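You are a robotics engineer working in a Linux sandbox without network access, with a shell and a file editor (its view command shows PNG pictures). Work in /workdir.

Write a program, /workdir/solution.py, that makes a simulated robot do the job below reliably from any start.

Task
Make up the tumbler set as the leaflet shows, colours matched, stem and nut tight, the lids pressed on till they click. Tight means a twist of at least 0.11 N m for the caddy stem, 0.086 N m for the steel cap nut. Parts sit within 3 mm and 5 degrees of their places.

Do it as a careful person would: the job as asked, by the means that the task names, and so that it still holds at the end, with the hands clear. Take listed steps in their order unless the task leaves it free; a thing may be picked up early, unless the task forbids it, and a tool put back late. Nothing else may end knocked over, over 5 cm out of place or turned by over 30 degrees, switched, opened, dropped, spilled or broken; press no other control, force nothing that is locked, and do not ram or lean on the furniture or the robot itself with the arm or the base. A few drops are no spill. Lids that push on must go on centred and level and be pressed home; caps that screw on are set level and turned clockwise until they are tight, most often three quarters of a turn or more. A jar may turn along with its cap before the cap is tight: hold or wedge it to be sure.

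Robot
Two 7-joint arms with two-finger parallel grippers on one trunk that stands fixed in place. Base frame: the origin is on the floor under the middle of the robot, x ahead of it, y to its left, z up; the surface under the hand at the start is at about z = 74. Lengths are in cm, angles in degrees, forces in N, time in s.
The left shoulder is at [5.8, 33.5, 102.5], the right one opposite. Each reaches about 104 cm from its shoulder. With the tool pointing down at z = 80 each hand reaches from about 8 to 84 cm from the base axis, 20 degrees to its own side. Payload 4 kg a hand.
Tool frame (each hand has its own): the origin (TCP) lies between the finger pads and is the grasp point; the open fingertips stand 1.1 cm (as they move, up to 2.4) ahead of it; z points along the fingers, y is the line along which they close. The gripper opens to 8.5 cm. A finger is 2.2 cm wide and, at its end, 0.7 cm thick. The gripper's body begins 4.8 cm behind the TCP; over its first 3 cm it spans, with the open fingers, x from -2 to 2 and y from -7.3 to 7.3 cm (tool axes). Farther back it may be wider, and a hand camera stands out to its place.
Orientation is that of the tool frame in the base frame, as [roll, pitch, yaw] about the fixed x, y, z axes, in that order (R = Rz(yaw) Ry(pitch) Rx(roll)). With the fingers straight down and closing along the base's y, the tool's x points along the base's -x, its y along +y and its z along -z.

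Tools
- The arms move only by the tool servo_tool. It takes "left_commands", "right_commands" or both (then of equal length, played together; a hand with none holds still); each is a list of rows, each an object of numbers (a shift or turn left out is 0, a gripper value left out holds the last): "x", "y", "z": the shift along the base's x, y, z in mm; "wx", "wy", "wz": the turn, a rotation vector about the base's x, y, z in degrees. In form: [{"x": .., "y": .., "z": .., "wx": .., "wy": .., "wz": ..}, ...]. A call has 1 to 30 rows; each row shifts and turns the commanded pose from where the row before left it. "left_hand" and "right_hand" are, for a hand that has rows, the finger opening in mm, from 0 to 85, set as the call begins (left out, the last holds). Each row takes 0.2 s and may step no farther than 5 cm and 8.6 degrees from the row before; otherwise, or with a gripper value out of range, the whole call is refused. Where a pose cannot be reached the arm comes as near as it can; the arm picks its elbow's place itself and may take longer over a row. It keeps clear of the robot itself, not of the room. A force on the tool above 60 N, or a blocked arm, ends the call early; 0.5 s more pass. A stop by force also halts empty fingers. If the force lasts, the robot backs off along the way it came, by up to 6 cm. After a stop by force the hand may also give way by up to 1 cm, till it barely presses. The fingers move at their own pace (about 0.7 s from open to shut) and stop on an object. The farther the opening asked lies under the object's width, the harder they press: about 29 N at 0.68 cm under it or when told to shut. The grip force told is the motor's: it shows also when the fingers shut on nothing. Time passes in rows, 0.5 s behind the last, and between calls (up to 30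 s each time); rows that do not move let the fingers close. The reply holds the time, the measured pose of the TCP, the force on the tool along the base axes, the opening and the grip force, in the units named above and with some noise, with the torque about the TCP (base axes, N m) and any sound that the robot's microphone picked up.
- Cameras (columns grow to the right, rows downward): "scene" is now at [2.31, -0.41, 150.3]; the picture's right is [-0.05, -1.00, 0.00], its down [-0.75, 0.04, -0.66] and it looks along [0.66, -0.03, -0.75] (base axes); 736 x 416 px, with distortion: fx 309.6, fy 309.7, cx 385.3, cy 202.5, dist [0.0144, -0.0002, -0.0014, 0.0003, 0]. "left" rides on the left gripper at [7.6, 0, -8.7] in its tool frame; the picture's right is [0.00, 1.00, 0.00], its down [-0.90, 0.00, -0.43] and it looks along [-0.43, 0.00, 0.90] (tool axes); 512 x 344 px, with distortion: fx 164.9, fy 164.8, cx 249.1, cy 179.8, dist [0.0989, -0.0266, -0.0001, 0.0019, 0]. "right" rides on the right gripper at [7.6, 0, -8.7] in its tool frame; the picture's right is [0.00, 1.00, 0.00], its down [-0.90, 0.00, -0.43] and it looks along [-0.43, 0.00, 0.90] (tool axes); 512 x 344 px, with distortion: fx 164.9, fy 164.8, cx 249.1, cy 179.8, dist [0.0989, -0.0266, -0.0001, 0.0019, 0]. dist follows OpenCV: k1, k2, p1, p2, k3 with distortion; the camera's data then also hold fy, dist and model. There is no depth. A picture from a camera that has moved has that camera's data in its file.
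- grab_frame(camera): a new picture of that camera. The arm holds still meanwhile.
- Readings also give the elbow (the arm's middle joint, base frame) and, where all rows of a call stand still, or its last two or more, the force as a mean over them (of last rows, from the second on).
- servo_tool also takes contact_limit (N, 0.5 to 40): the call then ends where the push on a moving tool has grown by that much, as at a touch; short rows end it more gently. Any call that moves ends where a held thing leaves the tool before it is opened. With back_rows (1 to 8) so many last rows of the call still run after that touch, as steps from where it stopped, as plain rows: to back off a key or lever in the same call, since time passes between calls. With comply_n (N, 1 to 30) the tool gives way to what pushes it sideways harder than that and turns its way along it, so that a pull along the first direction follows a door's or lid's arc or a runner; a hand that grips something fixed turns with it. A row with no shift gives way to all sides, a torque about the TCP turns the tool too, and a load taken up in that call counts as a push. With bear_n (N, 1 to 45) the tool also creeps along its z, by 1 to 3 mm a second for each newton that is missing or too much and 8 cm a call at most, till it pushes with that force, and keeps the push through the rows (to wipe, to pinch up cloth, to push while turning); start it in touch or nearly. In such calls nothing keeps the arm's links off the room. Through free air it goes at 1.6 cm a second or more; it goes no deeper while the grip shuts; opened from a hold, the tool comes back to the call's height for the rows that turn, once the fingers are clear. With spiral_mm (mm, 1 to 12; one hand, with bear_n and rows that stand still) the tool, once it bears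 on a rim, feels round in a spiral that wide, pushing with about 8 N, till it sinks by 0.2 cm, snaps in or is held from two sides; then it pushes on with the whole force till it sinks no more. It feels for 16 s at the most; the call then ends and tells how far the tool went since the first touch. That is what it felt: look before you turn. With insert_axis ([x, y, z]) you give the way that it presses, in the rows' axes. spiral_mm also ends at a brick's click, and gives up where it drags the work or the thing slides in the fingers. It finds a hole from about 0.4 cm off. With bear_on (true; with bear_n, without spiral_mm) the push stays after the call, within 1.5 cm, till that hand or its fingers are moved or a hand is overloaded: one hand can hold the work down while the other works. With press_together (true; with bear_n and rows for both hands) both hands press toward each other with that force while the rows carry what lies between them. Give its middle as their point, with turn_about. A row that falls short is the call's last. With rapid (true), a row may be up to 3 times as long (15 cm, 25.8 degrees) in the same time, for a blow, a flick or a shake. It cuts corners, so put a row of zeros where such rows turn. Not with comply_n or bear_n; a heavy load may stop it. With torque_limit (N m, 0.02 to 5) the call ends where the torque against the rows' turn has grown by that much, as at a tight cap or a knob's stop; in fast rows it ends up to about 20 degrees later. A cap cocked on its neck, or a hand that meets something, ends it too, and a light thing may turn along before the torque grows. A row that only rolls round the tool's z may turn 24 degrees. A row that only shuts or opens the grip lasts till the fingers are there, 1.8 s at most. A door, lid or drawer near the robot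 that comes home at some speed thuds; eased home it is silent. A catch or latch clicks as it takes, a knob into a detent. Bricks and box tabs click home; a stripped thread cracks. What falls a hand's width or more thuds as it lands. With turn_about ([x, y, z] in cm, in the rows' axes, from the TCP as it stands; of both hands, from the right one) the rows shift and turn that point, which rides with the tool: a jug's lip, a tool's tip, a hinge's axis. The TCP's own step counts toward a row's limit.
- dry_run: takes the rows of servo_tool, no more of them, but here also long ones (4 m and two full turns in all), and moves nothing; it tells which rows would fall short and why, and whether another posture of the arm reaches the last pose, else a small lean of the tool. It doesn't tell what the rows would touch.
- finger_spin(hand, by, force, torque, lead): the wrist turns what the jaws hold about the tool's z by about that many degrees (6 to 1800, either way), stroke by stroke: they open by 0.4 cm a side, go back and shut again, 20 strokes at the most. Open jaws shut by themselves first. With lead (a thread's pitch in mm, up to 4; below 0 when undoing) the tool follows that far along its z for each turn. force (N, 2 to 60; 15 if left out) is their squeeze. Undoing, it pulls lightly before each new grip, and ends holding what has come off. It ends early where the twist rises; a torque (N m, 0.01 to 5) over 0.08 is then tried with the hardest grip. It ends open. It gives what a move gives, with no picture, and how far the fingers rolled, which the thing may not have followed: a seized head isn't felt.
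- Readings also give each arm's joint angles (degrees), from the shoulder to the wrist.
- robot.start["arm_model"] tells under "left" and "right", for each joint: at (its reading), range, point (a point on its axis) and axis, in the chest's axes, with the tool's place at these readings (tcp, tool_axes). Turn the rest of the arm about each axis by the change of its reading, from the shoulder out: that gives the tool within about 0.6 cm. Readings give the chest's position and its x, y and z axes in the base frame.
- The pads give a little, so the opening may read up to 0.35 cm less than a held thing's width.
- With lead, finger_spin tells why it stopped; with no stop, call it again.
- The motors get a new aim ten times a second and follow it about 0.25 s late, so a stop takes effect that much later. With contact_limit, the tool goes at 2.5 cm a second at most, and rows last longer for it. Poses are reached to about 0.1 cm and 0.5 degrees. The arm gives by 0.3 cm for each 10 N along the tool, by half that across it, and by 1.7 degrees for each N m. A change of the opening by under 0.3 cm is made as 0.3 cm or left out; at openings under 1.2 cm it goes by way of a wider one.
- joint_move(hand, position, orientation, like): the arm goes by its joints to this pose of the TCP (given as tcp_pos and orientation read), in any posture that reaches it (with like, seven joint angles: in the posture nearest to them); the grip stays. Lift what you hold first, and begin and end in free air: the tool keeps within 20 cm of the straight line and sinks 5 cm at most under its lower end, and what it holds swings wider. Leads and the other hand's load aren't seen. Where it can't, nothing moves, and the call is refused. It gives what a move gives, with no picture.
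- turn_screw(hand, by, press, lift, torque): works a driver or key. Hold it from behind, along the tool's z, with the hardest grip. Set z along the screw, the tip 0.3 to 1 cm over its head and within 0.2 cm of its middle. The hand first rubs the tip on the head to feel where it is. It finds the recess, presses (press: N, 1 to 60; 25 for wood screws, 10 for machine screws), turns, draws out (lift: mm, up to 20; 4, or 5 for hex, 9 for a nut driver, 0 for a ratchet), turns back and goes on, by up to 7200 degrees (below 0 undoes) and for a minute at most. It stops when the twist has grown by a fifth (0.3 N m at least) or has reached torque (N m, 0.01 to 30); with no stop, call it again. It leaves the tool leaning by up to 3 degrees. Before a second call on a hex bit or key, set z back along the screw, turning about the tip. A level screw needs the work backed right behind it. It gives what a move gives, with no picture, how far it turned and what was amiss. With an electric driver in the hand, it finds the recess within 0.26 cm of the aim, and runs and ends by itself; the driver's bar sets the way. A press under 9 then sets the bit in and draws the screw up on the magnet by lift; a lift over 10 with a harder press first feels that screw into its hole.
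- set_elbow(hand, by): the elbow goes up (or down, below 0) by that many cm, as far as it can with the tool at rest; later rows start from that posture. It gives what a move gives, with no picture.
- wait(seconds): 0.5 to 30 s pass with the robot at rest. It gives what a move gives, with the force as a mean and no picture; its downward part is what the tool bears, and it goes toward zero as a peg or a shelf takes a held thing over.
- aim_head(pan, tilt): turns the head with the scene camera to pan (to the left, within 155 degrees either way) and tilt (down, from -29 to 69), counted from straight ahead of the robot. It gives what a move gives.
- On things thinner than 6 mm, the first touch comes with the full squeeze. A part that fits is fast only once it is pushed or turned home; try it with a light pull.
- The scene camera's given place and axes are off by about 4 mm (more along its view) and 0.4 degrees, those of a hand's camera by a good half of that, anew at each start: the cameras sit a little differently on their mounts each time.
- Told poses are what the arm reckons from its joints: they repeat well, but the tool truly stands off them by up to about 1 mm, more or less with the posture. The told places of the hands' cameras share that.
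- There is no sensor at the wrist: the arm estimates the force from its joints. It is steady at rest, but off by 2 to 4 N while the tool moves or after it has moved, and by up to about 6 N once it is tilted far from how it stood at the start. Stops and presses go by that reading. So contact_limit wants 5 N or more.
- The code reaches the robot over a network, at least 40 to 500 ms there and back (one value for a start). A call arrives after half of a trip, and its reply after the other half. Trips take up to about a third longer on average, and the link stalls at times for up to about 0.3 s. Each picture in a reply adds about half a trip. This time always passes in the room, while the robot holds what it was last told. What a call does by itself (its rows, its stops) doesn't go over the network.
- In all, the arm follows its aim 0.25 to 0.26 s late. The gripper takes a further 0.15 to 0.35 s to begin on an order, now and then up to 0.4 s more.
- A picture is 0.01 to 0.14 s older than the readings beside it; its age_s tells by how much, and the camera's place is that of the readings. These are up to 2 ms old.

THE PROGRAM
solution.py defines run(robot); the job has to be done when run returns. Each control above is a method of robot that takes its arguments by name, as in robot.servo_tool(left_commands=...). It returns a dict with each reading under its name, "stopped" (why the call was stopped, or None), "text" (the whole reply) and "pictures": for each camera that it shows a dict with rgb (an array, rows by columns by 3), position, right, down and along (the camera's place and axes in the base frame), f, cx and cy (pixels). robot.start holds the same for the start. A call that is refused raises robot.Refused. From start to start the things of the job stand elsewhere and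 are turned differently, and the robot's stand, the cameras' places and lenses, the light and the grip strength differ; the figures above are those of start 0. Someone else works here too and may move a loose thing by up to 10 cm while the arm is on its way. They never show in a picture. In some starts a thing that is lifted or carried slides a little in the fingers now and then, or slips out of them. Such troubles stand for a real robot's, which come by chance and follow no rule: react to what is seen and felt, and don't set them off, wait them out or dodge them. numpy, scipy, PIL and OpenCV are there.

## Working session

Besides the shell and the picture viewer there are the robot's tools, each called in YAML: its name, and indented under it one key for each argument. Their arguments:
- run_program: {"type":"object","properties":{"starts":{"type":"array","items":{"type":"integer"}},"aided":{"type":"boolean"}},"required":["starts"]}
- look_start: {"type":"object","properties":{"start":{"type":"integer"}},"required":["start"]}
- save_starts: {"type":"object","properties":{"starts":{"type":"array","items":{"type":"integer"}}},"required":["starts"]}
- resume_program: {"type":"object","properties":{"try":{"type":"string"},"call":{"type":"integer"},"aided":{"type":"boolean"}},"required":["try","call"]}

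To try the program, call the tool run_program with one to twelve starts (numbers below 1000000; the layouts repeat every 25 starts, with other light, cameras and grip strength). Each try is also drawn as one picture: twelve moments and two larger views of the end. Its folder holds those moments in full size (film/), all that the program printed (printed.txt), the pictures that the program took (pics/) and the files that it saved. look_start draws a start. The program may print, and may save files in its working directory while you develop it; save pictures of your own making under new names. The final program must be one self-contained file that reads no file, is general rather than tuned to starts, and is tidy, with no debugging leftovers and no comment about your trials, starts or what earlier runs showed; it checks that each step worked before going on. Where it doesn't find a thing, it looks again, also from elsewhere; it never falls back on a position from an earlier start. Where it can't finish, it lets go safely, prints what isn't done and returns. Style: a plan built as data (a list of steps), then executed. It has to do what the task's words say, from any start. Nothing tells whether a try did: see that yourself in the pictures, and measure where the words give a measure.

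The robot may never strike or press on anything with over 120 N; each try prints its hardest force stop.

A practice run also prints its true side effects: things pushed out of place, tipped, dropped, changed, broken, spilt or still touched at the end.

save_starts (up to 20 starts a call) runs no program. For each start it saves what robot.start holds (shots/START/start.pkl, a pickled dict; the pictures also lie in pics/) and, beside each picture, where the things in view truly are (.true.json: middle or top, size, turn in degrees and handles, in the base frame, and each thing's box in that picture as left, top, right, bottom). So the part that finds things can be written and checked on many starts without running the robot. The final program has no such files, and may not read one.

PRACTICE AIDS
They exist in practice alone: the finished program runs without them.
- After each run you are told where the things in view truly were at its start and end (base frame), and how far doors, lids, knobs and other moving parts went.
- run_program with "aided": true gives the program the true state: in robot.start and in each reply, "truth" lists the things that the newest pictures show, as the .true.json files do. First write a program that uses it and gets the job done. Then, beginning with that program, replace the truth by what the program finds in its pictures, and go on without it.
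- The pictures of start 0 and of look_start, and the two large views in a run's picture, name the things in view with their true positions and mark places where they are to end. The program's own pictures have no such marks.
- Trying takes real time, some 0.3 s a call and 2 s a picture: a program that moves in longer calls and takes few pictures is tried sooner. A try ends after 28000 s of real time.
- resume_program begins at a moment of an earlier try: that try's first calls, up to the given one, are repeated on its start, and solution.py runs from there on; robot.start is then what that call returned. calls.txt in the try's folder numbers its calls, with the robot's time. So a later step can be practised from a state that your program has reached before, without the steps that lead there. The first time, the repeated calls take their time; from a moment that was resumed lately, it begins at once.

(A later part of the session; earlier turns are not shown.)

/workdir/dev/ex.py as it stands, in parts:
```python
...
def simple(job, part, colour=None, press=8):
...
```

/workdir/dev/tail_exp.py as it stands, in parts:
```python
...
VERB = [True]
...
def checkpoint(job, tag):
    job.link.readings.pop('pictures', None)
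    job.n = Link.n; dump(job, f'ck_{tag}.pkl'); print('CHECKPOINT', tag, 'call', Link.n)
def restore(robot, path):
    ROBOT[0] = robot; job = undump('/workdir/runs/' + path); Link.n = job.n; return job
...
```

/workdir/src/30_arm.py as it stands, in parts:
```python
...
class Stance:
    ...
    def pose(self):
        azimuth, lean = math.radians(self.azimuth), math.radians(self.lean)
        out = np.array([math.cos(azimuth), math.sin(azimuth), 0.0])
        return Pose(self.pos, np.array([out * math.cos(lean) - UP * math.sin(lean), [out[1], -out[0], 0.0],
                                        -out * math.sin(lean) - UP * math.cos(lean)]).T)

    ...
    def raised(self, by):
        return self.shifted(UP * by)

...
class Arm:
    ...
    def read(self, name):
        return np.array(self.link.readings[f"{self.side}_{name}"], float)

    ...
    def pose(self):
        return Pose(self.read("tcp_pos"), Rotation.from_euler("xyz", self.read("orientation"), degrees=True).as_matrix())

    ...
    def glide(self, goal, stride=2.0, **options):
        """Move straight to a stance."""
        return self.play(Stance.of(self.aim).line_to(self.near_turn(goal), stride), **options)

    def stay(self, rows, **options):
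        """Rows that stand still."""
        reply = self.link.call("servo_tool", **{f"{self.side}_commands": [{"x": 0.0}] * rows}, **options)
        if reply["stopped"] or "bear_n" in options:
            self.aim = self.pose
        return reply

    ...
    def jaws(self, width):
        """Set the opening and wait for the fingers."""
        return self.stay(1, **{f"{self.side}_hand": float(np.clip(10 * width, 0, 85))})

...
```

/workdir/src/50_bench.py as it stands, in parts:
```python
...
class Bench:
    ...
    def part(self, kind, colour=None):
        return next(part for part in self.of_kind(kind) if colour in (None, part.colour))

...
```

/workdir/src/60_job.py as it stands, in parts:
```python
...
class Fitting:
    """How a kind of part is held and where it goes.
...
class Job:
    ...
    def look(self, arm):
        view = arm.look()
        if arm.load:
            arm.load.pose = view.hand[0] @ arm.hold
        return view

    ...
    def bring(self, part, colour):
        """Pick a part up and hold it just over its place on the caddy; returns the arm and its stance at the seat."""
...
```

```bash
cd /workdir && cat src/50_bench.py; cat dev/tail_exp.py dev/ex.py dev/e17.py dev/build.sh
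```

```text
# ----------------------------------------------------------------------------------------------
# What is known of the table
# ----------------------------------------------------------------------------------------------

class Bench:
    """The caddy, the trays and the parts, where they were last seen; a part that is not found has no pose."""

    def __init__(self):
        self.caddy, self.trays = Caddy(None), {}
        self.parts = [Part(kind, colour) for kind in ("tumbler", "boot", "lid") for colour in COLOURS]
        self.parts += [Part("stem", "wood"), Part("grip", "brown")] + [Part("holder", "wood") for _ in COLOURS]
        self.parts += [Part("straw", "steel") for _ in COLOURS] + [Part("nut", "steel")]

    def of_kind(self, kind):
        return [part for part in self.parts if part.kind == kind]

    def part(self, kind, colour=None):
        return next(part for part in self.of_kind(kind) if colour in (None, part.colour))

    def things(self, *but):
        return [thing for thing in [self.caddy] + self.parts if thing.pose is not None and thing not in but]

    def room(self, *but):
        return Room(self.things(*but), list(self.trays.values()), self.caddy)

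    def move_caddy(self, pose):
        """The caddy is now at this pose, and all that is fitted to it with it."""
        change = pose @ self.caddy.pose.inverse()
        for part in self.parts:
            if part.fitted:
                part.pose = change @ part.pose
        self.caddy.pose = pose

    def stand_straws(self):
        for straw, holder in zip(self.of_kind("straw"), self.of_kind("holder")):
            straw.pose = holder.pose

    def search(self, view, parts):
        """Look anywhere in a view for those of the parts that have no pose."""
        trays = list(self.trays.values())
        spot_all(view, [part for part in parts if part.pose is None and part.colour in TINTS], trays, self.things())

    def sighted(self, view, part, within=1.2):
        """Whether a standing part shows near its place (None if that is hidden); if so its pose is measured anew."""
        trays = list(self.trays.values())
        others = [thing for thing in self.things(part) if flat(thing.pose.pos - part.pose.pos) > 1.0]
        pose, score = spot(view, part, trays, others, part.pose.pos, within)
        if pose is None or score < 0.55:
            return None if pose is None else False
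        fit = measure([view], part, pose, others=others, search=0.6)
        part.pose = fit.pose if fit.good else pose
        return True

# ---------------- dev helpers -----------------
import pickle, time
from PIL import Image
np.set_printoptions(precision=2, suppress=True, linewidth=170)
_call = Link.call
VERB = [True]
def _logged(self, control, **k):
    r = _call(self, control, **k)
    Link.n = getattr(Link, 'n', 0) + 1
    if control != 'grab_frame':
        h = k.get('hand') or ('left' if 'left_commands' in k else 'right')
        extra = [l for l in r['text'].split('\n') if not l.startswith(('clock', 'left_', 'right_', 'chest', 'head')) and 'joints allow' not in l]
        opts = {a: b for a, b in k.items() if not a.endswith('commands') and a != 'hand'}
        if control == 'joint_move': opts = {}
        if (opts and VERB[0]) or extra or VERB[0] > 1:
            print(Link.n, r['clock'], control[:5], h[0], opts, r[h + '_tcp_pos'], 'F', r[h + '_force'], 'T', r[h + '_wrist_torque'], 'w', r[h + '_width'], r[h + '_grasp_force'], '|'.join(extra).replace('; the commanded pose now lies on the row\'s line, as far along as the tool got', '')[:170])
    return r
Link.call = _logged

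import sys, io, os, types
class _P(pickle.Pickler):
    def persistent_id(self, o):
        if o is ROBOT[0]: return 'robot'
        if isinstance(o, type) and globals().get(o.__name__) is o and o.__name__ in KINDS: return o.__name__
class _U(pickle.Unpickler):
    def persistent_load(self, n): return ROBOT[0] if n == 'robot' else globals()[n]
KINDS = ('Job', 'Bench', 'Arm', 'Link', 'Chain', 'Pose', 'Part', 'Caddy', 'Stance', 'View')
ROBOT = [object()]
def dump(o, name):
    with open(name, 'wb') as f: _P(f).dump(o)
def undump(name):
    with open(name, 'rb') as f: return _U(f).load()
def checkpoint(job, tag):
    job.link.readings.pop('pictures', None)
    job.n = Link.n; dump(job, f'ck_{tag}.pkl'); print('CHECKPOINT', tag, 'call', Link.n)
def restore(robot, path):
    ROBOT[0] = robot; job = undump('/workdir/runs/' + path); Link.n = job.n; return job
_look = Job.look
def _saved_look(self, arm):
    v = _look(self, arm)
    dump(dict(pic=self.link.readings['pictures'][arm.side], mount=arm.mount, balance=arm.balance, hand=v.hand, bench=self.bench, load=arm.load, hold=arm.hold), f'v{Link.n:03d}.pkl')
    return v
Job.look = _saved_look
def stem_state(job, arm):
    b = job.bench; stem = b.part('stem'); v = job.look(arm)
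    near = steps(0.8, 0.2)
    p = best_match([v], b.caddy, b.caddy.pose, grid(near, near, [0], [0], [0], steps(44, 2)))[0]
    fit = measure([v], b.caddy, p, Freedom((2,2,.001,.001,.001,30)), [stem], 0.3)
    if fit.good: b.caddy.pose = fit.pose
    start = Pose(np.r_[b.caddy.pose.pos[:2], stem.pose.pos[2]])
    f2 = measure([v], stem, start, Freedom((.05,.05,1,.3,.3,.001)))
    stem.pose = f2.pose
    print('  caddy', fit.pose.pos, round(fit.pose.yaw,1), round(fit.support,2), 'stem', f2.pose.pos, 'top', f2.pose.place(UP*15), round(f2.support,2), 'J', arm.read('joint angles'))

def roller(job, arm):
    def roll(by, n, still=2, **k):
        ax = -arm.pose.axis * by / n
        rows = [dict(wx=float(ax[0]), wy=float(ax[1]), wz=float(ax[2]))] * n + [dict(x=0.0)] * still
        r = job.link.call('servo_tool', **{arm.side + '_commands': rows}, **k); arm.aim = arm.pose; VERB[0] and print("     az", round(arm.stance.azimuth,1)); return r
    return roll
def check(job, arm, part, colour=None):
    b = job.bench; v = job.look(arm); job.measure_caddy(v)
    f = measure([v], part, Pose(job.seat(part, colour)), Freedom((.1, .1, .5, .5, .5, .001)), [t for t in b.things(part) if t.pose.pos[2] > 70])
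    print('  check', part.name, f.pose.pos - job.seat(part, colour), round(f.pose.tilt, 1), round(f.support, 2), f.points)
def simple(job, part, colour=None, press=8):
    VERB[0] = 0; fitting = FITTINGS[part.kind]
    arm, seated = job.bring(part, colour); print(part.name, arm.side, seated, arm.width, arm.read('grasp_force'))
    checkpoint(job, 'over_' + part.name.replace(' ', '_')); VERB[0] = 1
    arm.glide(seated.raised(-0.6), 0.2, contact_limit=6); print('  left', arm.pose.pos - seated.pos)
    if arm.pose.pos[2] > seated.pos[2] + 0.45:
        job.look(arm)
        arm.stay(3, bear_n=press, spiral_mm=4, insert_axis=[0, 0, -1]); print('  left', arm.pose.pos - seated.pos)
    VERB[0] = 0
    job.let_go(arm); arm.rise(3.0); part.fitted = True; part.pose = Pose(job.seat(part, colour)); check(job, arm, part, colour)
    checkpoint(job, part.name.replace(' ', '_'))
def run(robot):
    job = restore(robot, '023_start4/ck_nut.pkl'); b = job.bench
    for c in b.caddy.colours: simple(job, b.part('boot', c))
    simple(job, b.part('tumbler', 'purple'))
#!/bin/bash
# usage: build.sh [tail files...]
cd /workdir; cat src/[0-9]*.py "$@" > solution.py; python -m py_compile solution.py
```

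```bash
cd /workdir && cat src/60_job.py
```

```text
# ----------------------------------------------------------------------------------------------
# Handling parts
# ----------------------------------------------------------------------------------------------

@dataclass(frozen=True)
class Fitting:
    """How a kind of part is held and where it goes.

    The jaws take it by `diameter`, between the heights `lowest` and `top`, with one of the `leans`. When fitted, its
    foot is `seat` above the caddy's top, having gone `depth` into or over the part of the kind `base`.
    """
    diameter: float
    lowest: float
    top: float
    leans: tuple
    seat: float
    depth: float
    base: str = None
    squeeze: float = 0.0

    def stance(self, foot, azimuth, lean):
        tips = self.lowest + 1.1 * abs(math.sin(math.radians(lean)))
        bite = min(1.5, (self.top - tips) / 2 / math.cos(math.radians(lean)))
        pinch = foot + UP * (tips + bite * math.cos(math.radians(lean)))
        return Stance.aimed(pinch, tip_reach(self.diameter) - bite, azimuth, lean)


FITTINGS = {
    "stem": Fitting(1.8, 11.7, 15.0, (0, 8, 15, 25), -0.1, 1.2),
    "grip": Fitting(4.4, 0.3, 1.8, (0, 10, 20), 14.9, 2.9, "stem"),
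    "nut": Fitting(1.94, 0.4, 1.3, (0,), 16.7, 1.1, "grip"),
    "boot": Fitting(5.0, 1.55, 2.6, (12, 18, 24), -1.2, 1.2, squeeze=3.7),
    "tumbler": Fitting(4.2, 6.5, 9.5, (10, 18, 26, 0), -0.8, 2.2, "boot"),
    "lid": Fitting(4.4, 0.65, 1.7, (0, 8, 15, 22), 8.0, 0.7, "tumbler"),
    "straw": Fitting(1.2, 11.0, 14.2, (20, 10, 30, 0, -10, 40, 50), -0.5, 10.2, "lid"),
}
THREADS = {"stem": (0.125, 1330), "nut": (0.1, 2030)}  # pitch, and the degrees for which the thread surely runs free
SCREW_PRESS = 8.0
STROKE, SHORT_STEP = 270.0, 16.0
SLACK = 1.8
PARKED = (42.0, 52.0, 104.0)
PARKED_JOINTS = (-75, 34, -79, 89, 33, 84, 130)
WORKING_X = 58.0
CALIBRATION_VIEWS = ((12, 0, 5), (5, 0, 30), (7, 55, 10), (7, 110, 0))


def reaches(room, arm, stances, width, rise):
    """Those of the stances to which a hand can come down by `rise`, as (merit, stance), the best first."""
    found = []
    for stance in stances:
        ease = min(arm.chain.ease(stance), arm.chain.ease(stance.raised(rise + 3)))
        roll = arm.chain.roll(stance)
        if ease > 0 and abs(roll) < 162:
            gaps = np.array([room.hand_gap(stance.raised(height), width) for height in np.linspace(0, rise, 4)])
            gap, above_floor = gaps.min(axis=0)
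            if gap > 0.3 and above_floor > 0.12:
                found.append((min(gap, 1.6) + 0.15 * min(ease, 4) - abs(roll - 130) / 700, stance))
    return sorted(found, key=lambda entry: -entry[0])


class Job:
    def __init__(self, robot):
        self.link = Link(robot)
        self.arms = [Arm(self.link, side) for side in ("left", "right")]
        self.bench = Bench()
        self.caddy_home = None

    # -- moving about

    def go(self, arm, choices, rise=0.0):
        """Take a hand to `rise` above the first of the stances that it can get to; returns that stance."""
        for other in self.arms:
            if other is not arm:
                self.park(other)
        room = self.bench.room(arm.load)
        for stance in choices:
            if arm.chain.ease(stance.raised(rise)) > 0 and travel(room, arm, stance.raised(rise), then=[stance]):
                return arm.near_turn(stance)
        raise Trouble(f"the {arm.side} hand finds no free way")

    def park(self, arm):
        """Take a hand aside, out of the other's way and the scene camera's view."""
        parked = Stance(np.array(PARKED) * [1, arm.chain.outward, 1], 180 + 45 * arm.chain.outward, 0)
        shoulder_upright = arm.read("joint angles")[1] > 0
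        if shoulder_upright and (np.linalg.norm(arm.pose.pos - parked.pos) < 3
                                 or travel(self.bench.room(arm.load), arm, parked)):
            return
        if arm.pose.pos[2] < 99:
            raise Trouble(f"the {arm.side} hand finds no way aside")
        arm.swing_to(parked, PARKED_JOINTS)

    def look(self, arm):
        view = arm.look()
        if arm.load:
            arm.load.pose = view.hand[0] @ arm.hold
        return view

    # -- looking over the table

    def survey(self):
        bench = self.bench
        for arm in self.arms:
            self.park(arm)
        view = View(self.link.picture("scene"))
        caddy = find_caddy(view)
        if caddy is None:
            raise Trouble("the caddy is not to be seen")
        bench.caddy.pose = caddy.pose
        bench.caddy.colours = ring_colours(view, bench.caddy)
        for arm in self.arms:
            tray = find_tray(view, bench.caddy, arm.chain.outward)
            if tray:
                bench.trays[arm.side] = tray
        bench.search(view, bench.parts)
        bench.stand_straws()

    def calibrate(self, arm):
        """Find how the hand's camera sits on its mount, from several views of the caddy's rings."""
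        caddy, views = self.bench.caddy, []
        inward = unit((arm.chain.shoulder - caddy.pose.pos) * [1, 1, 0])
        for height, swing, lean in CALIBRATION_VIEWS:
            self.go(arm, [Stance(caddy.pose.pos + back * inward + UP * height, 180 + arm.chain.outward * swing, lean)
                          for back in (2, 5, 8, 11)])
            views.append(self.look(arm))
        near = steps(2.0, 0.15)
        start = best_match(views[:1], caddy, caddy.pose, grid(near, near, [0], [0], [0], steps(3, 1)))[0]
        fit = measure(views, caddy, start, Freedom((2, 2, 0.05, 0.05, 0.05, 10)), mount_spread=(0.3,) * 3 + (0.4,) * 3)
        if fit.support < 0.8:
            raise Trouble("the caddy's rings are not where they were seen")
        arm.mount, arm.balance = views[0].told.inverse() @ views[0].pose, views[0].balance
        return Pose(np.r_[fit.pose.pos[:2], CADDY_TOP], turn(UP * fit.pose.yaw))

    def look_over(self, arm):
        """Look down on an arm's side of the table and place what stands there."""
        bench = self.bench
        tray = bench.trays.get(arm.side)
        middle = tray.pos[1] if tray else bench.caddy.pose.pos[1] + 28 * arm.chain.outward
        self.go(arm, [Stance(np.array([x, middle, 100.0]), 180 + 15 * arm.chain.outward, 12) for x in (63, 58)])
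        view = self.look(arm)
        tray = find_tray(view, bench.caddy, arm.chain.outward)
        if tray:
            bench.trays[arm.side] = tray
        for part in bench.parts:
            if part.pose and not part.fitted and part.kind != "straw" and abs(part.pose.pos[1] - middle) < 30:
                bench.sighted(view, part, 1.8)
        bench.search(view, bench.parts)
        bench.stand_straws()
        nut = bench.part("nut")
        if nut.pose is None and arm.side == "right":
            pose, score = spot(view, nut, list(bench.trays.values()), bench.things())
            nut.pose = pose if score > 0.8 else None

    def get_bearings(self):
        bench, (left, right) = self.bench, self.arms
        self.survey()
        pose = self.calibrate(right)
        shift = pose.pos - bench.caddy.pose.pos
        for part in bench.parts:
            part.pose = part.pose and part.pose.shifted(shift)
        bench.trays = {side: tray.shifted(shift) for side, tray in bench.trays.items()}
        bench.caddy.pose = pose
        self.look_over(right)
        self.draw_caddy_near()
        self.calibrate(left)
        self.look_over(left)

    def measure_caddy(self, view):
        """Whether the caddy's rings show at or near their places; if so the caddy's pose is measured anew."""
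        bench, caddy = self.bench, self.bench.caddy
        for shift, step, swing in ((0.3, 0.1, 2), (1.8, 0.2, 24)):
            near = steps(shift, step)
            others = bench.things(caddy)
            start = best_match([view], caddy, caddy.pose, grid(near, near, [0], [0], [0], steps(swing, 2)), others=others)
            fit = measure([view], caddy, start[0], LYING_FLAT, others)
            fit.support < 0.9 and print("caddy", fit.pose.pos, round(fit.pose.yaw, 1), round(fit.support, 2), fit.points)
            if fit.support > 0.8 and fit.points > 40:
                bench.move_caddy(fit.pose)
                return True
        return False

    def draw_caddy_near(self):
        """Pinch the wood between the near wells and slide the caddy to where the hands reach over it upright."""
        bench, arm = self.bench, self.arms[1]
        caddy = bench.caddy

        def pinch():
            return Stance.aimed(caddy.pose.place([-4.4, 0, -0.7]), tip_reach(4.1), 180 + caddy.pose.yaw, 0)

        arm.jaws(5.3)
        self.go(arm, [pinch()], 4.0)
        if not self.measure_caddy(self.look(arm)):
            raise Trouble("the caddy is not where it was")
        self.caddy_home = self.caddy_home or caddy.pose
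        stance, shift = pinch(), np.array([WORKING_X - caddy.pose.pos[0], 0, 0])
        arm.settle(stance.raised(1.5), 0.15)
        arm.glide(stance, 0.5, contact_limit=8)
        arm.jaws(3.3)
        arm.glide(stance.shifted(shift), 0.8)
        arm.jaws(5.3)
        bench.move_caddy(caddy.pose.shifted(shift))
        arm.settle(stance.shifted(shift).raised(5), 0.3)
        if not self.measure_caddy(self.look(arm)):
            raise Trouble("the caddy did not come along")

    # -- picking up

    def seat(self, part, colour=None):
        """Where the foot of a part is to end."""
        caddy = self.bench.caddy
        middle = caddy.pose.pos if part.kind in ("stem", "grip", "nut") else caddy.well(colour or part.colour)
        return middle + UP * FITTINGS[part.kind].seat

    def grasps(self, arm, part, foot, lean, rise):
        """The stances from which a hand can take a part at a place, or leave it there."""
        fitting = FITTINGS[part.kind]
        stacked = [other for other in self.bench.parts if other.pose and flat(other.pose.pos - foot) < 1.0]
        stances = [arm.holding_upright(foot, azimuth) if arm.load is part else fitting.stance(foot, azimuth, lean)
                   for azimuth in range(0, 360, 10)]
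        return reaches(self.bench.room(part, *stacked), arm, stances, fitting.diameter + SLACK, rise)

    def with_way_out(self, arm, part, foot, grasps, rise):
        """Those of the best grasps from which there is a free way for the hand with the part in it."""
        room = self.bench.room(part)
        for _, stance in grasps[:8]:
            hand = Hand(arm.chain, FITTINGS[part.kind].diameter, part, stance.pose.inverse() @ Pose(foot))
            if room.way_out(hand, stance.raised(rise)):
                yield stance

    def choose_hand(self, part, source, goal, rise, leans=None):
        """The arm and the lean that best take a part from one place to another, or None."""
        choices = []
        for arm in self.arms:
            for rank, lean in enumerate(leans or FITTINGS[part.kind].leans):
                taking = self.grasps(arm, part, source, lean, 4.0)
                leaving = taking and self.grasps(arm, part, goal, lean, rise)
                if len(taking) > 1 and len(leaving) > 1:
                    choices.append((0.12 * rank - min(taking[1][0], leaving[1][0]), arm, lean, taking, leaving))
        for _, arm, lean, taking, leaving in sorted(choices, key=lambda choice: choice[0]):
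            if any(self.with_way_out(arm, part, source, taking, 4.0)) and any(
                    self.with_way_out(arm, part, goal, leaving, rise)):
                return arm, lean
        return None

    def go_over(self, arm, part, foot, lean, rise):
        """Take a hand to `rise` above the stance from which it takes a part at a place, or leaves it there."""
        return self.go(arm, self.with_way_out(arm, part, foot, self.grasps(arm, part, foot, lean, rise), rise), rise)

    def pick(self, arm, part, lean):
        fitting = FITTINGS[part.kind]
        arm.jaws(OPEN)
        stance = self.go_over(arm, part, part.pose.pos, lean, 4.0)
        view = self.look(arm)
        if part.kind == "straw":
            fit = measure([view], part, part.pose, Freedom((1, 1, 0.001, 2, 2, 0.001)), self.bench.things(part), 0.5)
            part.pose = fit.pose
        elif not self.bench.sighted(view, part):
            raise Trouble(f"the {part.name} is not where it was")
        stance = fitting.stance(part.pose.pos, stance.azimuth, lean)
        arm.jaws(fitting.diameter + SLACK)
        arm.glide(stance.raised(0.5), 0.6, contact_limit=10)
        arm.settle(stance)
        arm.jaws(fitting.squeeze)
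        if abs(arm.width - (fitting.squeeze or fitting.diameter)) > 0.4 or arm.read("grasp_force") < 2:
            arm.jaws(fitting.diameter + SLACK)
            arm.rise(4.0)
            raise Trouble(f"the jaws missed the {part.name}")
        part.pose = Pose(part.pose.pos, turn(UP * stance.azimuth))
        part.squash = min(1.0, (arm.width + 0.1) / fitting.diameter)
        arm.load, arm.hold = part, arm.pose.inverse() @ part.pose
        arm.hold.pos[1] = 0.0
        self.measure_load(arm, self.look(arm), (0.3, 0.03, 0.001, 0.001, 0.001))
        arm.glide(stance.raised(1.0), 0.3)
        arm.glide(stance.raised(4.0), 0.6)

    def hand_over(self, part, goal, rise):
        """Leave a part on a free spot from which the other hand can take it to the goal."""
        bench, source = self.bench, part.pose
        room = bench.room(part)
        spots = grid(np.arange(50.0, 76, 2), bench.caddy.pose.pos[1] + np.arange(-30.0, 31, 2), [0])
        spots[:, 2] = room.floor(spots)
        reach = part.shape.radius + 1.5
        level = np.all([room.floor(spots + reach * spoke) == spots[:, 2] for spoke in ring(12)], axis=0)
        tall = room.points[room.points[:, 2] > TRAY_RIM + 0.1]
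        spots = [spot for spot in spots[level & (spots[:, 2] < CADDY_TOP)]
                 if flat(tall - spot).min() > part.shape.radius + 2.5 and flat(room.points - spot).min() > reach]
        for spot in sorted(spots, key=lambda spot: max(flat(spot - arm.chain.shoulder) for arm in self.arms))[:12]:
            first = self.choose_hand(part, source.pos, spot, 2.0, (0, 10, 20, 30))
            if first and self.choose_hand(part, spot, goal, rise):
                arm, lean = first
                self.pick(arm, part, lean)
                self.put_down(arm, spot)
                return
        raise Trouble(f"neither hand can bring the {part.name} to its place")

    def measure_load(self, arm, view, spread):
        """Measure how the held part sits between the pads: along them, across them, in height and in tilt."""
        part, tool = arm.load, view.hand[0]
        across = tool.rot[:, 1]
        axes = np.array([np.cross(across, part.pose.axis), across, part.pose.axis]).T
        pivot = UP * part.pose.local(tool.pos)[2]
        others = [thing for thing in self.bench.things(part) if thing is not self.bench.caddy]
        fit = measure([view], part, part.pose, Freedom(spread + (0.001,), axes, pivot), others)
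        print("load", part.name, round(fit.support, 2), fit.points, (fit.pose.pos - part.pose.pos) @ axes, round(fit.pose.tilt, 2))
        if fit.good:
            part.pose, arm.hold = fit.pose, tool.inverse() @ fit.pose

    # -- fitting

    def bring(self, part, colour):
        """Pick a part up and hold it just over its place on the caddy; returns the arm and its stance at the seat."""
        fitting = FITTINGS[part.kind]
        rise = fitting.depth + 1.2
        choice = self.choose_hand(part, part.pose.pos, self.seat(part, colour), rise)
        if choice is None:
            self.hand_over(part, self.seat(part, colour), rise)
            choice = self.choose_hand(part, part.pose.pos, self.seat(part, colour), rise)
        arm, lean = choice
        self.pick(arm, part, lean)
        stance = self.go_over(arm, part, self.seat(part, colour), lean, rise)
        view = self.look(arm)
        self.measure_load(arm, view, (0.1, 0.03, 0.1, 0.3, 1.0))
        if not self.measure_caddy(view):
            raise Trouble("the caddy is not where it was")
        seated = arm.holding_upright(self.seat(part, colour), stance.azimuth)
        arm.settle(seated.raised(fitting.depth + 0.4))
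        return arm, seated

    def let_go(self, arm):
        """Open the jaws, leave the part where it stands, and lift the hand off it."""
        part = arm.load
        part.pose, part.squash = Pose((arm.pose @ arm.hold).pos), 1.0
        arm.jaws(FITTINGS[part.kind].diameter + SLACK)
        arm.load = None

    def put_down(self, arm, spot):
        part = arm.load
        stance = self.go_over(arm, part, spot, arm.stance.lean, 2.0)
        self.measure_load(arm, self.look(arm), (0.1, 0.03, 0.1, 0.3, 1.0))
        stance = arm.holding_upright(spot, stance.azimuth)
        arm.settle(stance.raised(0.5), 0.2)
        arm.glide(stance.raised(-0.3), 0.1, contact_limit=5)
        self.let_go(arm)
        part.pose.pos[2] = spot[2]
        arm.rise(4.0)

    def regrip(self, arm, part):
        """Wind the open hand back, and take the part on the caddy's middle again, upright and pressing on it."""
        fitting = FITTINGS[part.kind]
        arm.rise(1.0)
        arm.glide(fitting.stance(self.seat(part), arm.stance.azimuth, 0).raised(1.1))
        arm.spin(150 + arm.chain.outward * arm.read("joint angles")[6])
        self.find_caddy_again(arm)
        arm.settle(fitting.stance(self.seat(part), arm.stance.azimuth, 0).raised(0.1))
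        arm.spin(-8)
        arm.jaws(0)
        if abs(arm.width - fitting.diameter) > 0.3:
            raise Trouble(f"the {part.name} is not on its thread")
        arm.stay(3, bear_n=SCREW_PRESS)

    def find_caddy_again(self, arm):
        if not self.measure_caddy(self.look(arm)):
            raise Trouble("the caddy is not where it was")

    def stroke(self, arm, part, free_run):
        """Turn the held part clockwise, in short steps once the `free_run` is over, until something else gives.

        Returns how far the hand turned and what gave: "caddy" if that turned along, "grip" if the jaws slipped
        (at which the hand sinks faster than the thread), else None.
        """
        caddy, pitch = self.bench.caddy, THREADS[part.kind][0]
        yaw, turned, heights = caddy.pose.yaw, 0.0, [arm.pose.pos[2]]
        while turned < STROKE - SHORT_STEP:
            step, azimuth = min(max(free_run - turned, SHORT_STEP), STROKE - turned), arm.stance.azimuth
            arm.spin(-step, bear_n=SCREW_PRESS, torque_limit=0.5)
            turned += max((azimuth - arm.stance.azimuth + 10) % 360 - 10, 5)
            heights = (heights[-5:] if step == SHORT_STEP else []) + [arm.pose.pos[2] + pitch * turned / 360]
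            self.find_caddy_again(arm)
            print("   turned", round(turned), round(heights[0] - heights[-1], 2), round(wrap(yaw - caddy.pose.yaw), 1), arm.read("wrist_torque")[2], arm.width)
            if wrap(yaw - caddy.pose.yaw) > 4:
                return turned, "caddy"
            if heights[0] - heights[-1] > 0.1:
                return turned, "grip"
        return turned, None

    def screw_down(self, arm, part):
        """Turn a part on its thread until it is tight.

        The wrist's torque reading is too rough to tell. But it takes about twice the asked twist to make the
        pressed-down caddy turn along, or to make the hardest grip slip; a slip counts once it comes again at once.
        """
        free_run, slipped = THREADS[part.kind][1], False
        for _ in range(14):
            self.regrip(arm, part)
            turned, gave = self.stroke(arm, part, free_run)
            arm.jaws(FITTINGS[part.kind].diameter + SLACK)
            if gave == "caddy" or gave and slipped and turned < 7 * SHORT_STEP:
                return
            free_run, slipped = free_run - turned, gave == "grip"
        raise Trouble(f"the {part.name} does not get tight")
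```

```bash
cd /workdir && ls runs/025_start4 runs/025_start4/film runs/025_start4/pics; cat runs/025_start4/printed.txt | cut -c1-260; tail -25 runs/025_start4/calls.txt | cut -c1-200; cat dev/show.py
```

```text
runs/025_start4:
calls.txt
ck_over_purple_boot.pkl
ck_purple_boot.pkl
film
film.png
pics
printed.txt
solution.py
v396.pkl
v403.pkl
v410.pkl
v415.pkl
v425.pkl
v432.pkl

runs/025_start4/film:
00_683s.png
01_683s.png
02_728s.png
03_728s.png
04_728s.png
05_728s.png
06_770s.png
07_770s.png
08_770s.png
09_770s.png
10_788s.png
11_788s.png

runs/025_start4/pics:
453_left.json
453_left.png
460_left.json
460_left.png
468_left.json
468_left.png
473_left.json
473_left.png
484_right.json
484_right.png
491_right.json
491_right.png
load purple boot 0.45 132 [ 0.05 -0.02 -0.  ] 0.09
load purple boot 0.55 131 [ 0.08 -0.01 -0.08] 0.46
purple boot left Stance(pos=array([62.86,  5.12, 79.05]), azimuth=50.0, lean=23.632348790481892) 3.92 7.7
CHECKPOINT over_purple_boot call 411
412 737.1 servo l {'contact_limit': 6} [62.85, 5.13, 79.21] F [0.2, -0.2, 1.3] T [0.16, -0.01, -0.04] w 3.92 8.6 stopped in row 11 (left hand): the force on the tool changed by as much as was asked
  left [-0.01  0.01  0.16]
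  check purple boot [-0.04 -0.07  0.16] 0.3 0.8 119
CHECKPOINT purple_boot call 415
load green boot 0.58 132 [0.04 0.01 0.  ] 0.04
435 787.6 servo r {} [47.59, 8.95, 82.51] F [0.5, -0.7, 2.4] T [0.03, 0.38, -0.13] w 3.6 0.1 stopped in row 7 (right hand): the held thing left the tool; the commanded pose is now the measured one
Traceback (most recent call last):
  File "solution.py", line 1540, in run
    for c in b.caddy.colours: simple(job, b.part('boot', c))
                              ~~~~~~^^^^^^^^^^^^^^^^^^^^^^^^
  File "solution.py", line 1529, in simple
    arm, seated = job.bring(part, colour); print(part.name, arm.side, seated, arm.width, arm.read('grasp_force'))
                  ~~~~~~~~~^^^^^^^^^^^^^^
  File "solution.py", line 1381, in bring
    stance = self.go_over(arm, part, self.seat(part, colour), lean, rise)
  File "solution.py", line 1308, in go_over
    return self.go(arm, self.with_way_out(arm, part, foot, self.grasps(arm, part, foot, lean, rise), rise), rise)
           ~~~~~~~^^^^^^^^^^^^^^^^^^^^^^^^^^^^^^^^^^^^^^^^^^^^^^^^^^^^^^^^^^^^^^^^^^^^^^^^^^^^^^^^^^^^^^^^^^^^^^^
  File "solution.py", line 1139, in go
    if arm.chain.ease(stance.raised(rise)) > 0 and travel(room, arm, stance.raised(rise), then=[stance]):
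                                                   ~~~~~~^^^^^^^^^^^^^^^^^^^^^^^^^^^^^^^^^^^^^^^^^^^^^^^
  File "solution.py", line 1003, in travel
    arm.sweep(legs[0])
    ~~~~~~~~~^^^^^^^^^
  File "solution.py", line 836, in sweep
    raise Trouble(f"the {self.side} hand did not get through: {stopped or 'out of reach'}")
<run_path>.Trouble: the right hand did not get through: stopped in row 7 (right hand): the held thing left the tool; the commanded pose is now the measured one
411 734.2 s servo_tool
412 737.1 s servo_tool
413 738.4 s servo_tool
414 739.9 s servo_tool
415 740.1 s grab_frame
416 742.5 s servo_tool
417 744.1 s set_elbow
418 747.2 s servo_tool
419 757.3 s joint_move
420 760.2 s servo_tool
421 761.7 s servo_tool
422 763.1 s set_elbow
423 769.9 s servo_tool
424 771.4 s servo_tool
425 771.5 s grab_frame
426 773.0 s servo_tool
427 775.0 s servo_tool
428 776.5 s servo_tool
429 778.0 s servo_tool
430 779.5 s servo_tool
431 781.8 s servo_tool
432 782.0 s grab_frame
433 783.6 s servo_tool
434 785.5 s servo_tool
435 787.6 s servo_tool
# usage: show.py out cols box(l,t,r,b) scale [raw] files...
import sys; sys.path.insert(0,'/workdir/dev')
from lib import *
out,cols,box,sc=sys.argv[1],int(sys.argv[2]),tuple(map(int,sys.argv[3].split(','))),int(sys.argv[4]); fs=sys.argv[5:]; raw=fs[0]=='raw'; ims=[]
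for f in fs[raw:]:
    v,d=saved(f); th=d['bench'].things()
    im=draw(v,[] if raw else [(t,t.pose,[o for o in th if o is not t]) for t in th],sc,box); ImageDraw.Draw(im).text((3,3),f[-22:],fill=(255,255,0)); ims.append(im)
sheet(ims,out,cols)
```

```bash
cd /workdir && cat dev/lib.py && python dev/show.py dev/m.png 2 100,80,420,344 2 raw runs/025_start4/v403.pkl runs/025_start4/v410.pkl runs/025_start4/v425.pkl runs/025_start4/v432.pkl
```

```text
import glob, json, pickle, sys, time
import numpy as np
from PIL import Image, ImageDraw
exec(''.join(open(f).read() for f in sorted(glob.glob('/workdir/src/[0-8]*.py'))),globals())
np.set_printoptions(precision=2,suppress=True,linewidth=170)
def pic(f):
    if f.endswith('.pkl'): return pickle.load(open(f,'rb'))
    p=json.load(open(f[:-4]+'.json')); p['rgb']=np.array(Image.open(f).convert('RGB')); return p
NOM=Pose(np.array([7.58,0,-8.7]),np.array([[0,1,0],[-0.9028,0,-0.43],[-0.43,0,0.9028]]).T)
def handview(f,mount=None,width=8.5):
    p=pic(f); v=View(p,mount); v.hand=(v.told@NOM.inverse(),width); return v
def truth(s):
    th={}
    for c in ['scene','left','right']:
        for t in json.load(open(f'/workdir/shots/{s%25}/pics/000_{c}.true.json'))['things']:
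            th[(t['name'],tuple(t['centre']))]=t
    out={}
    for (n,c),t in th.items():
        w=n.split(); k={'tumbler caddy':'caddy','steel straw':'straw','round caddy grip':'grip'}.get(n) or w[0]+' '+w[-1]
        out.setdefault(k,[]).append(np.array([c[0],c[1],t['foot_top_z'][0],t['yaw']]))
    return out
def draw(view,items,scale=3,box=None):
    im=Image.fromarray(view.image.astype(np.uint8)); im=im.resize((im.width*scale,im.height*scale),Image.BICUBIC); d=ImageDraw.Draw(im); allp=[]
    for thing,pose,others in items:
        _,px,_=view.edges(thing,pose,others); allp.append(px)
        for u,v in (px+.5)*scale: d.rectangle([u-.5,v-.5,u+.5,v+.5],fill=(255,0,0))
    if box=='auto':
        a=np.concatenate(allp)
        if not len(a): return im
        box=np.r_[a.min(0)-12,a.max(0)+12]
    return im.crop(tuple(int(b*scale) for b in box)) if box is not None else im
def sheet(ims,out,cols,cell=None):
    if cell: 
        ims=[m.resize((max(1,int(m.width*min(cell/m.width,cell/m.height))),max(1,int(m.height*min(cell/m.width,cell/m.height)))),Image.LANCZOS) for m in ims]
    w=max(m.width for m in ims);h=max(m.height for m in ims); W=Image.new('RGB',(w*cols,h*((len(ims)+cols-1)//cols)))
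    for i,m in enumerate(ims): W.paste(m,((i%cols)*w,(i//cols)*h))
    W.save(out)
KINDS = ('Job', 'Bench', 'Arm', 'Link', 'Chain', 'Pose', 'Part', 'Caddy', 'Stance', 'View')
class _U(pickle.Unpickler):
    def persistent_load(self, n): return None if n == 'robot' else globals()[n]
def undump(name): return _U(open(name,'rb')).load()
def saved(f):
    d=undump(f); v=View(d['pic'],d['mount'],d['hand'],d['balance']); return v,d
```

View /workdir/dev/m.png

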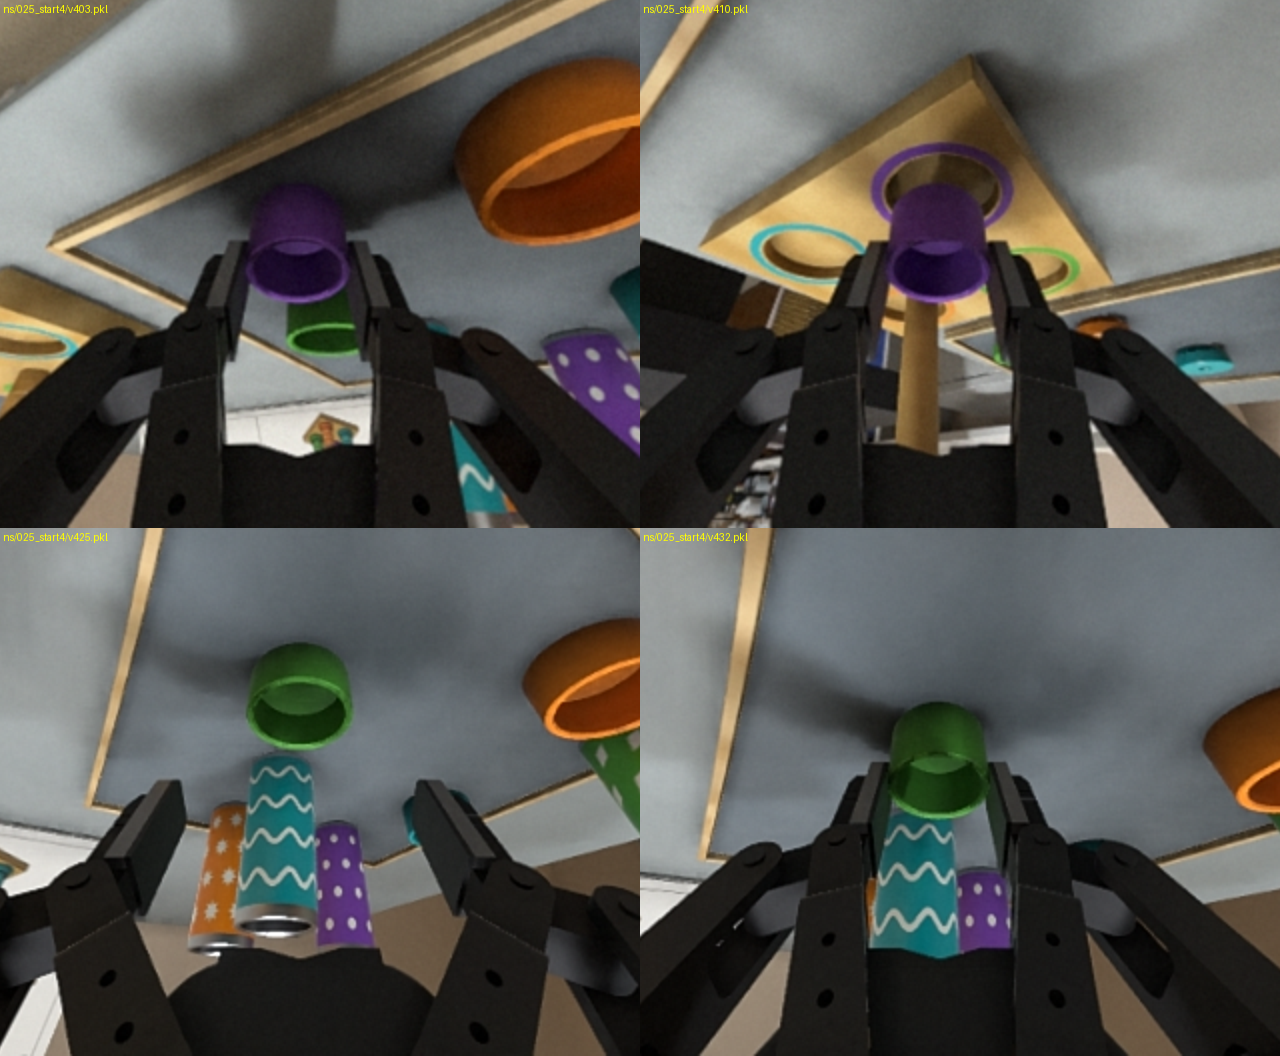

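View /workdir/runs/025_start4/film/11_788s.png

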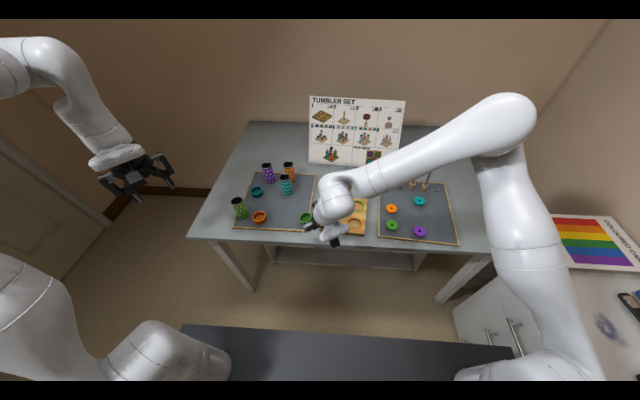

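```bash
cd /workdir && python - <<'E'
import re
p='src/60_job.py'; s=open(p).read()
s=s.replace('''"boot": Fitting(5.0, 1.55, 2.6, (12, 18, 24), -1.2, 1.2, squeeze=3.7),''','''"boot": Fitting(5.0, 1.2, 2.6, (12, 18, 24), -1.0, 1.0, give=1.6),''')
s=s.replace('''"tumbler": Fitting(4.2, 6.5, 9.5, (10, 18, 26, 0), -0.8, 2.2, "boot"),''','''"tumbler": Fitting(4.2, 6.5, 9.5, (10, 18, 26, 0), -0.6, 2.2, "boot"),''')
s=s.replace("    squeeze: float = 0.0\n","    give: float = 0.0\n")
s=s.replace('''        arm.jaws(fitting.squeeze)
        if abs(arm.width - (fitting.squeeze or fitting.diameter)) > 0.4 or arm.read("grasp_force") < 2:''','''        arm.jaws(0)
        if not fitting.diameter - fitting.give - 0.4 < arm.width < fitting.diameter + 0.3:''')
open(p,'w').write(s)
E
cat > dev/e18.py <<'E'
def run(robot):
    job = restore(robot, '025_start4/ck_purple_boot.pkl'); b = job.bench
    for c in b.caddy.colours[1:]: simple(job, b.part('boot', c))
    simple(job, b.part('tumbler', 'purple'))
E
bash dev/build.sh dev/tail_exp.py dev/ex.py dev/e18.py
```

```text
(no output)
```

resume_program:
  try: "025_start4"
  call: 415

```text
start 4: the program ran to its end; ended at 967 s after 107 calls; force stops 0; side effects: none; picture: runs/026_start4/film.png
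truly, at the start (base frame, cm): tumbler caddy middle [67.6, 0.0, 75.6], turned -90.0 degrees; teal silicone boot middle [66.7, 38.4, 75.9], turned 71.0 degrees; teal tumbler middle [68.4, 25.5, 79.3], turned -90.0 degrees; steel straw middle [74.1, -17.6, 81.7], turned -94.0 degrees; orange silicone boot middle [53.4, 33.5, 75.9], turned -90.0 degrees; orange tumbler middle [76.1, 25.5, 79.3], turned -90.0 degrees; steel straw middle [73.7, -22.8, 81.7], turned -94.0 degrees; green silicone boot middle [60.9, 22.5, 75.9], turned -90.0 degrees; green tumbler middle [55.1, 40.6, 79.3], turned 6.0 degrees; steel straw middle [73.4, -28.0, 81.7], turned -94.0 degrees; purple silicone boot middle [53.5, 24.8, 75.9], turned 165.0 degrees; purple tumbler middle [74.9, 34.6, 79.3], turned 20.0 degrees; steel straw middle [73.0, -33.1, 81.7], turned -94.0 degrees; round caddy grip middle [57.5, -38.8, 75.5], turned 134.0 degrees; teal tumbler lid middle [65.7, -30.0, 75.4], turned 153.0 degrees; orange tumbler lid middle [61.0, -18.1, 75.4], turned -94.0 degrees
truly, at the end (base frame, cm): tumbler caddy middle [57.5, 0.6, 75.6], turned -95.0 degrees; teal silicone boot middle [53.5, 5.4, 76.5], turned -10.0 degrees; teal tumbler middle [68.4, 25.5, 79.3], turned -90.0 degrees; steel straw middle [74.1, -17.6, 81.7], turned -94.0 degrees; orange silicone boot middle [52.6, -3.4, 76.5], turned -91.0 degrees; orange tumbler middle [76.1, 25.5, 79.3], turned -90.0 degrees; steel straw middle [73.7, -22.8, 81.7], turned -94.0 degrees; green silicone boot middle [61.6, -4.2, 76.5], turned 8.0 degrees; green tumbler middle [55.1, 40.6, 79.3], turned 6.0 degrees; steel straw middle [73.4, -28.0, 81.7], turned -94.0 degrees; purple silicone boot middle [62.3, 4.6, 76.5], turned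 63.0 degrees; purple tumbler middle [62.3, 4.6, 80.3], turned -111.0 degrees; steel straw middle [73.0, -33.1, 81.7], turned -94.0 degrees; round caddy grip middle [57.5, 0.7, 92.0], turned -138.0 degrees; teal tumbler lid middle [65.7, -30.0, 75.4], turned 153.0 degrees; orange tumbler lid middle [61.0, -18.1, 75.4], turned -94.0 degrees
load green boot 0.51 121 [ 0.09  0.01 -0.  ] 0.08
load green boot 0.54 122 [ 0.07  0.01 -0.05] 0.5
green boot right Stance(pos=array([62.08, -4.74, 78.9 ]), azimuth=-50.0, lean=24.163769434380267) 3.31 28.8
CHECKPOINT over_green_boot call 441
442 814.1 servo r {'contact_limit': 6} [62.05, -4.7, 78.86] F [0.0, -1.3, 2.8] T [0.3, -0.16, -0.08] w 3.31 28.8 stopped in row 10 (right hand): the force on the tool changed by as much as was asked
  left [-0.03  0.04 -0.04]
  check green boot [-0.01  0.07 -0.06] 0.3 0.87 119
CHECKPOINT green_boot call 445
load orange boot 0.66 126 [ 0.19 -0.02  0.  ] 0.05
load orange boot 0.63 127 [ 0.02 -0.   -0.04] 0.51
orange boot left Stance(pos=array([52.13, -3.88, 78.87]), azimuth=-149.99999999999997, lean=17.934860659797245) 3.36 26.2
CHECKPOINT over_orange_boot call 472
473 875.2 servo l {'contact_limit': 6} [52.16, -3.82, 78.88] F [0.5, -3.2, 1.4] T [0.45, 0.07, 0.06] w 3.36 26.9 stopped in row 10 (left hand): the force on the tool changed by as much as was asked
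  left [0.03 0.06 0.01]
  check orange boot [-0.02  0.01 -0.03] 0.0 0.74 119
CHECKPOINT orange_boot call 476
load teal boot 0.5 128 [ 0.02 -0.01 -0.  ] 0.1
load teal boot 0.63 126 [ 0.11 -0.01  0.05] 0.4
teal boot left Stance(pos=array([53.22,  5.79, 78.85]), azimuth=130.0, lean=18.15598812635725) 3.45 23.0
CHECKPOINT over_teal_boot call 494
495 912.5 servo l {'contact_limit': 6} [53.26, 5.75, 78.88] F [1.3, -1.4, 2.3] T [0.23, 0.27, -0.18] w 3.45 23.4 stopped in row 10 (left hand): the force on the tool changed by as much as was asked
  left [ 0.04 -0.04  0.03]
  check teal boot [ 0.04 -0.06 -0.07] 0.1 0.84 119
CHECKPOINT teal_boot call 498
load purple tumbler 0.66 91 [ 0.07 -0.03 -0.  ] 0.04
load purple tumbler 0.9 91 [0.01 0.   0.01] 0.75
purple tumbler left Stance(pos=array([62.54,  4.69, 84.48]), azimuth=50.00000000000001, lean=17.861190827484798) 4.21 28.7
CHECKPOINT over_purple_tumbler call 518
519 964.0 servo l {'contact_limit': 6} [62.62, 4.67, 84.43] F [0.4, -0.4, 1.7] T [0.09, 0.14, -0.01] w 4.21 28.6 stopped in row 16 (left hand): the force on the tool changed by as much as was asked
  left [ 0.08 -0.02 -0.05]
  check purple tumbler [0.03 0.01 0.05] 0.1 0.89 90
CHECKPOINT purple_tumbler call 522
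```

```bash
cd /workdir && sed -i 's/"lid": Fitting(4.4, 0.65, 1.7, (0, 8, 15, 22), 8.0, 0.7/"lid": Fitting(4.4, 0.65, 1.7, (0, 8, 15, 22), 8.2, 0.7/' src/60_job.py && cat > dev/e19.py <<'E'
def run(robot):
    job = restore(robot, '026_start4/ck_purple_tumbler.pkl'); b = job.bench
    for c in b.caddy.colours[1:]: simple(job, b.part('tumbler', c))
    part = b.part('lid', 'purple')
    arm, seated = job.bring(part, None); print(part.name, arm.side, seated, arm.width, arm.read('grasp_force'))
    checkpoint(job, 'over_lid'); VERB[0] = 1
    job.look(arm)
    arm.glide(seated.raised(-0.3), 0.1, contact_limit=5); print('  left', arm.pose.pos - seated.pos)
    job.look(arm)
    for n in (8, 15, 22, 30, 38, 45):
        arm.stay(4, bear_n=n, insert_axis=[0, 0, -1]); print('  left', arm.pose.pos - seated.pos)
        job.look(arm)
E
bash dev/build.sh dev/tail_exp.py dev/ex.py dev/e19.py
```

```text
(no output)
```

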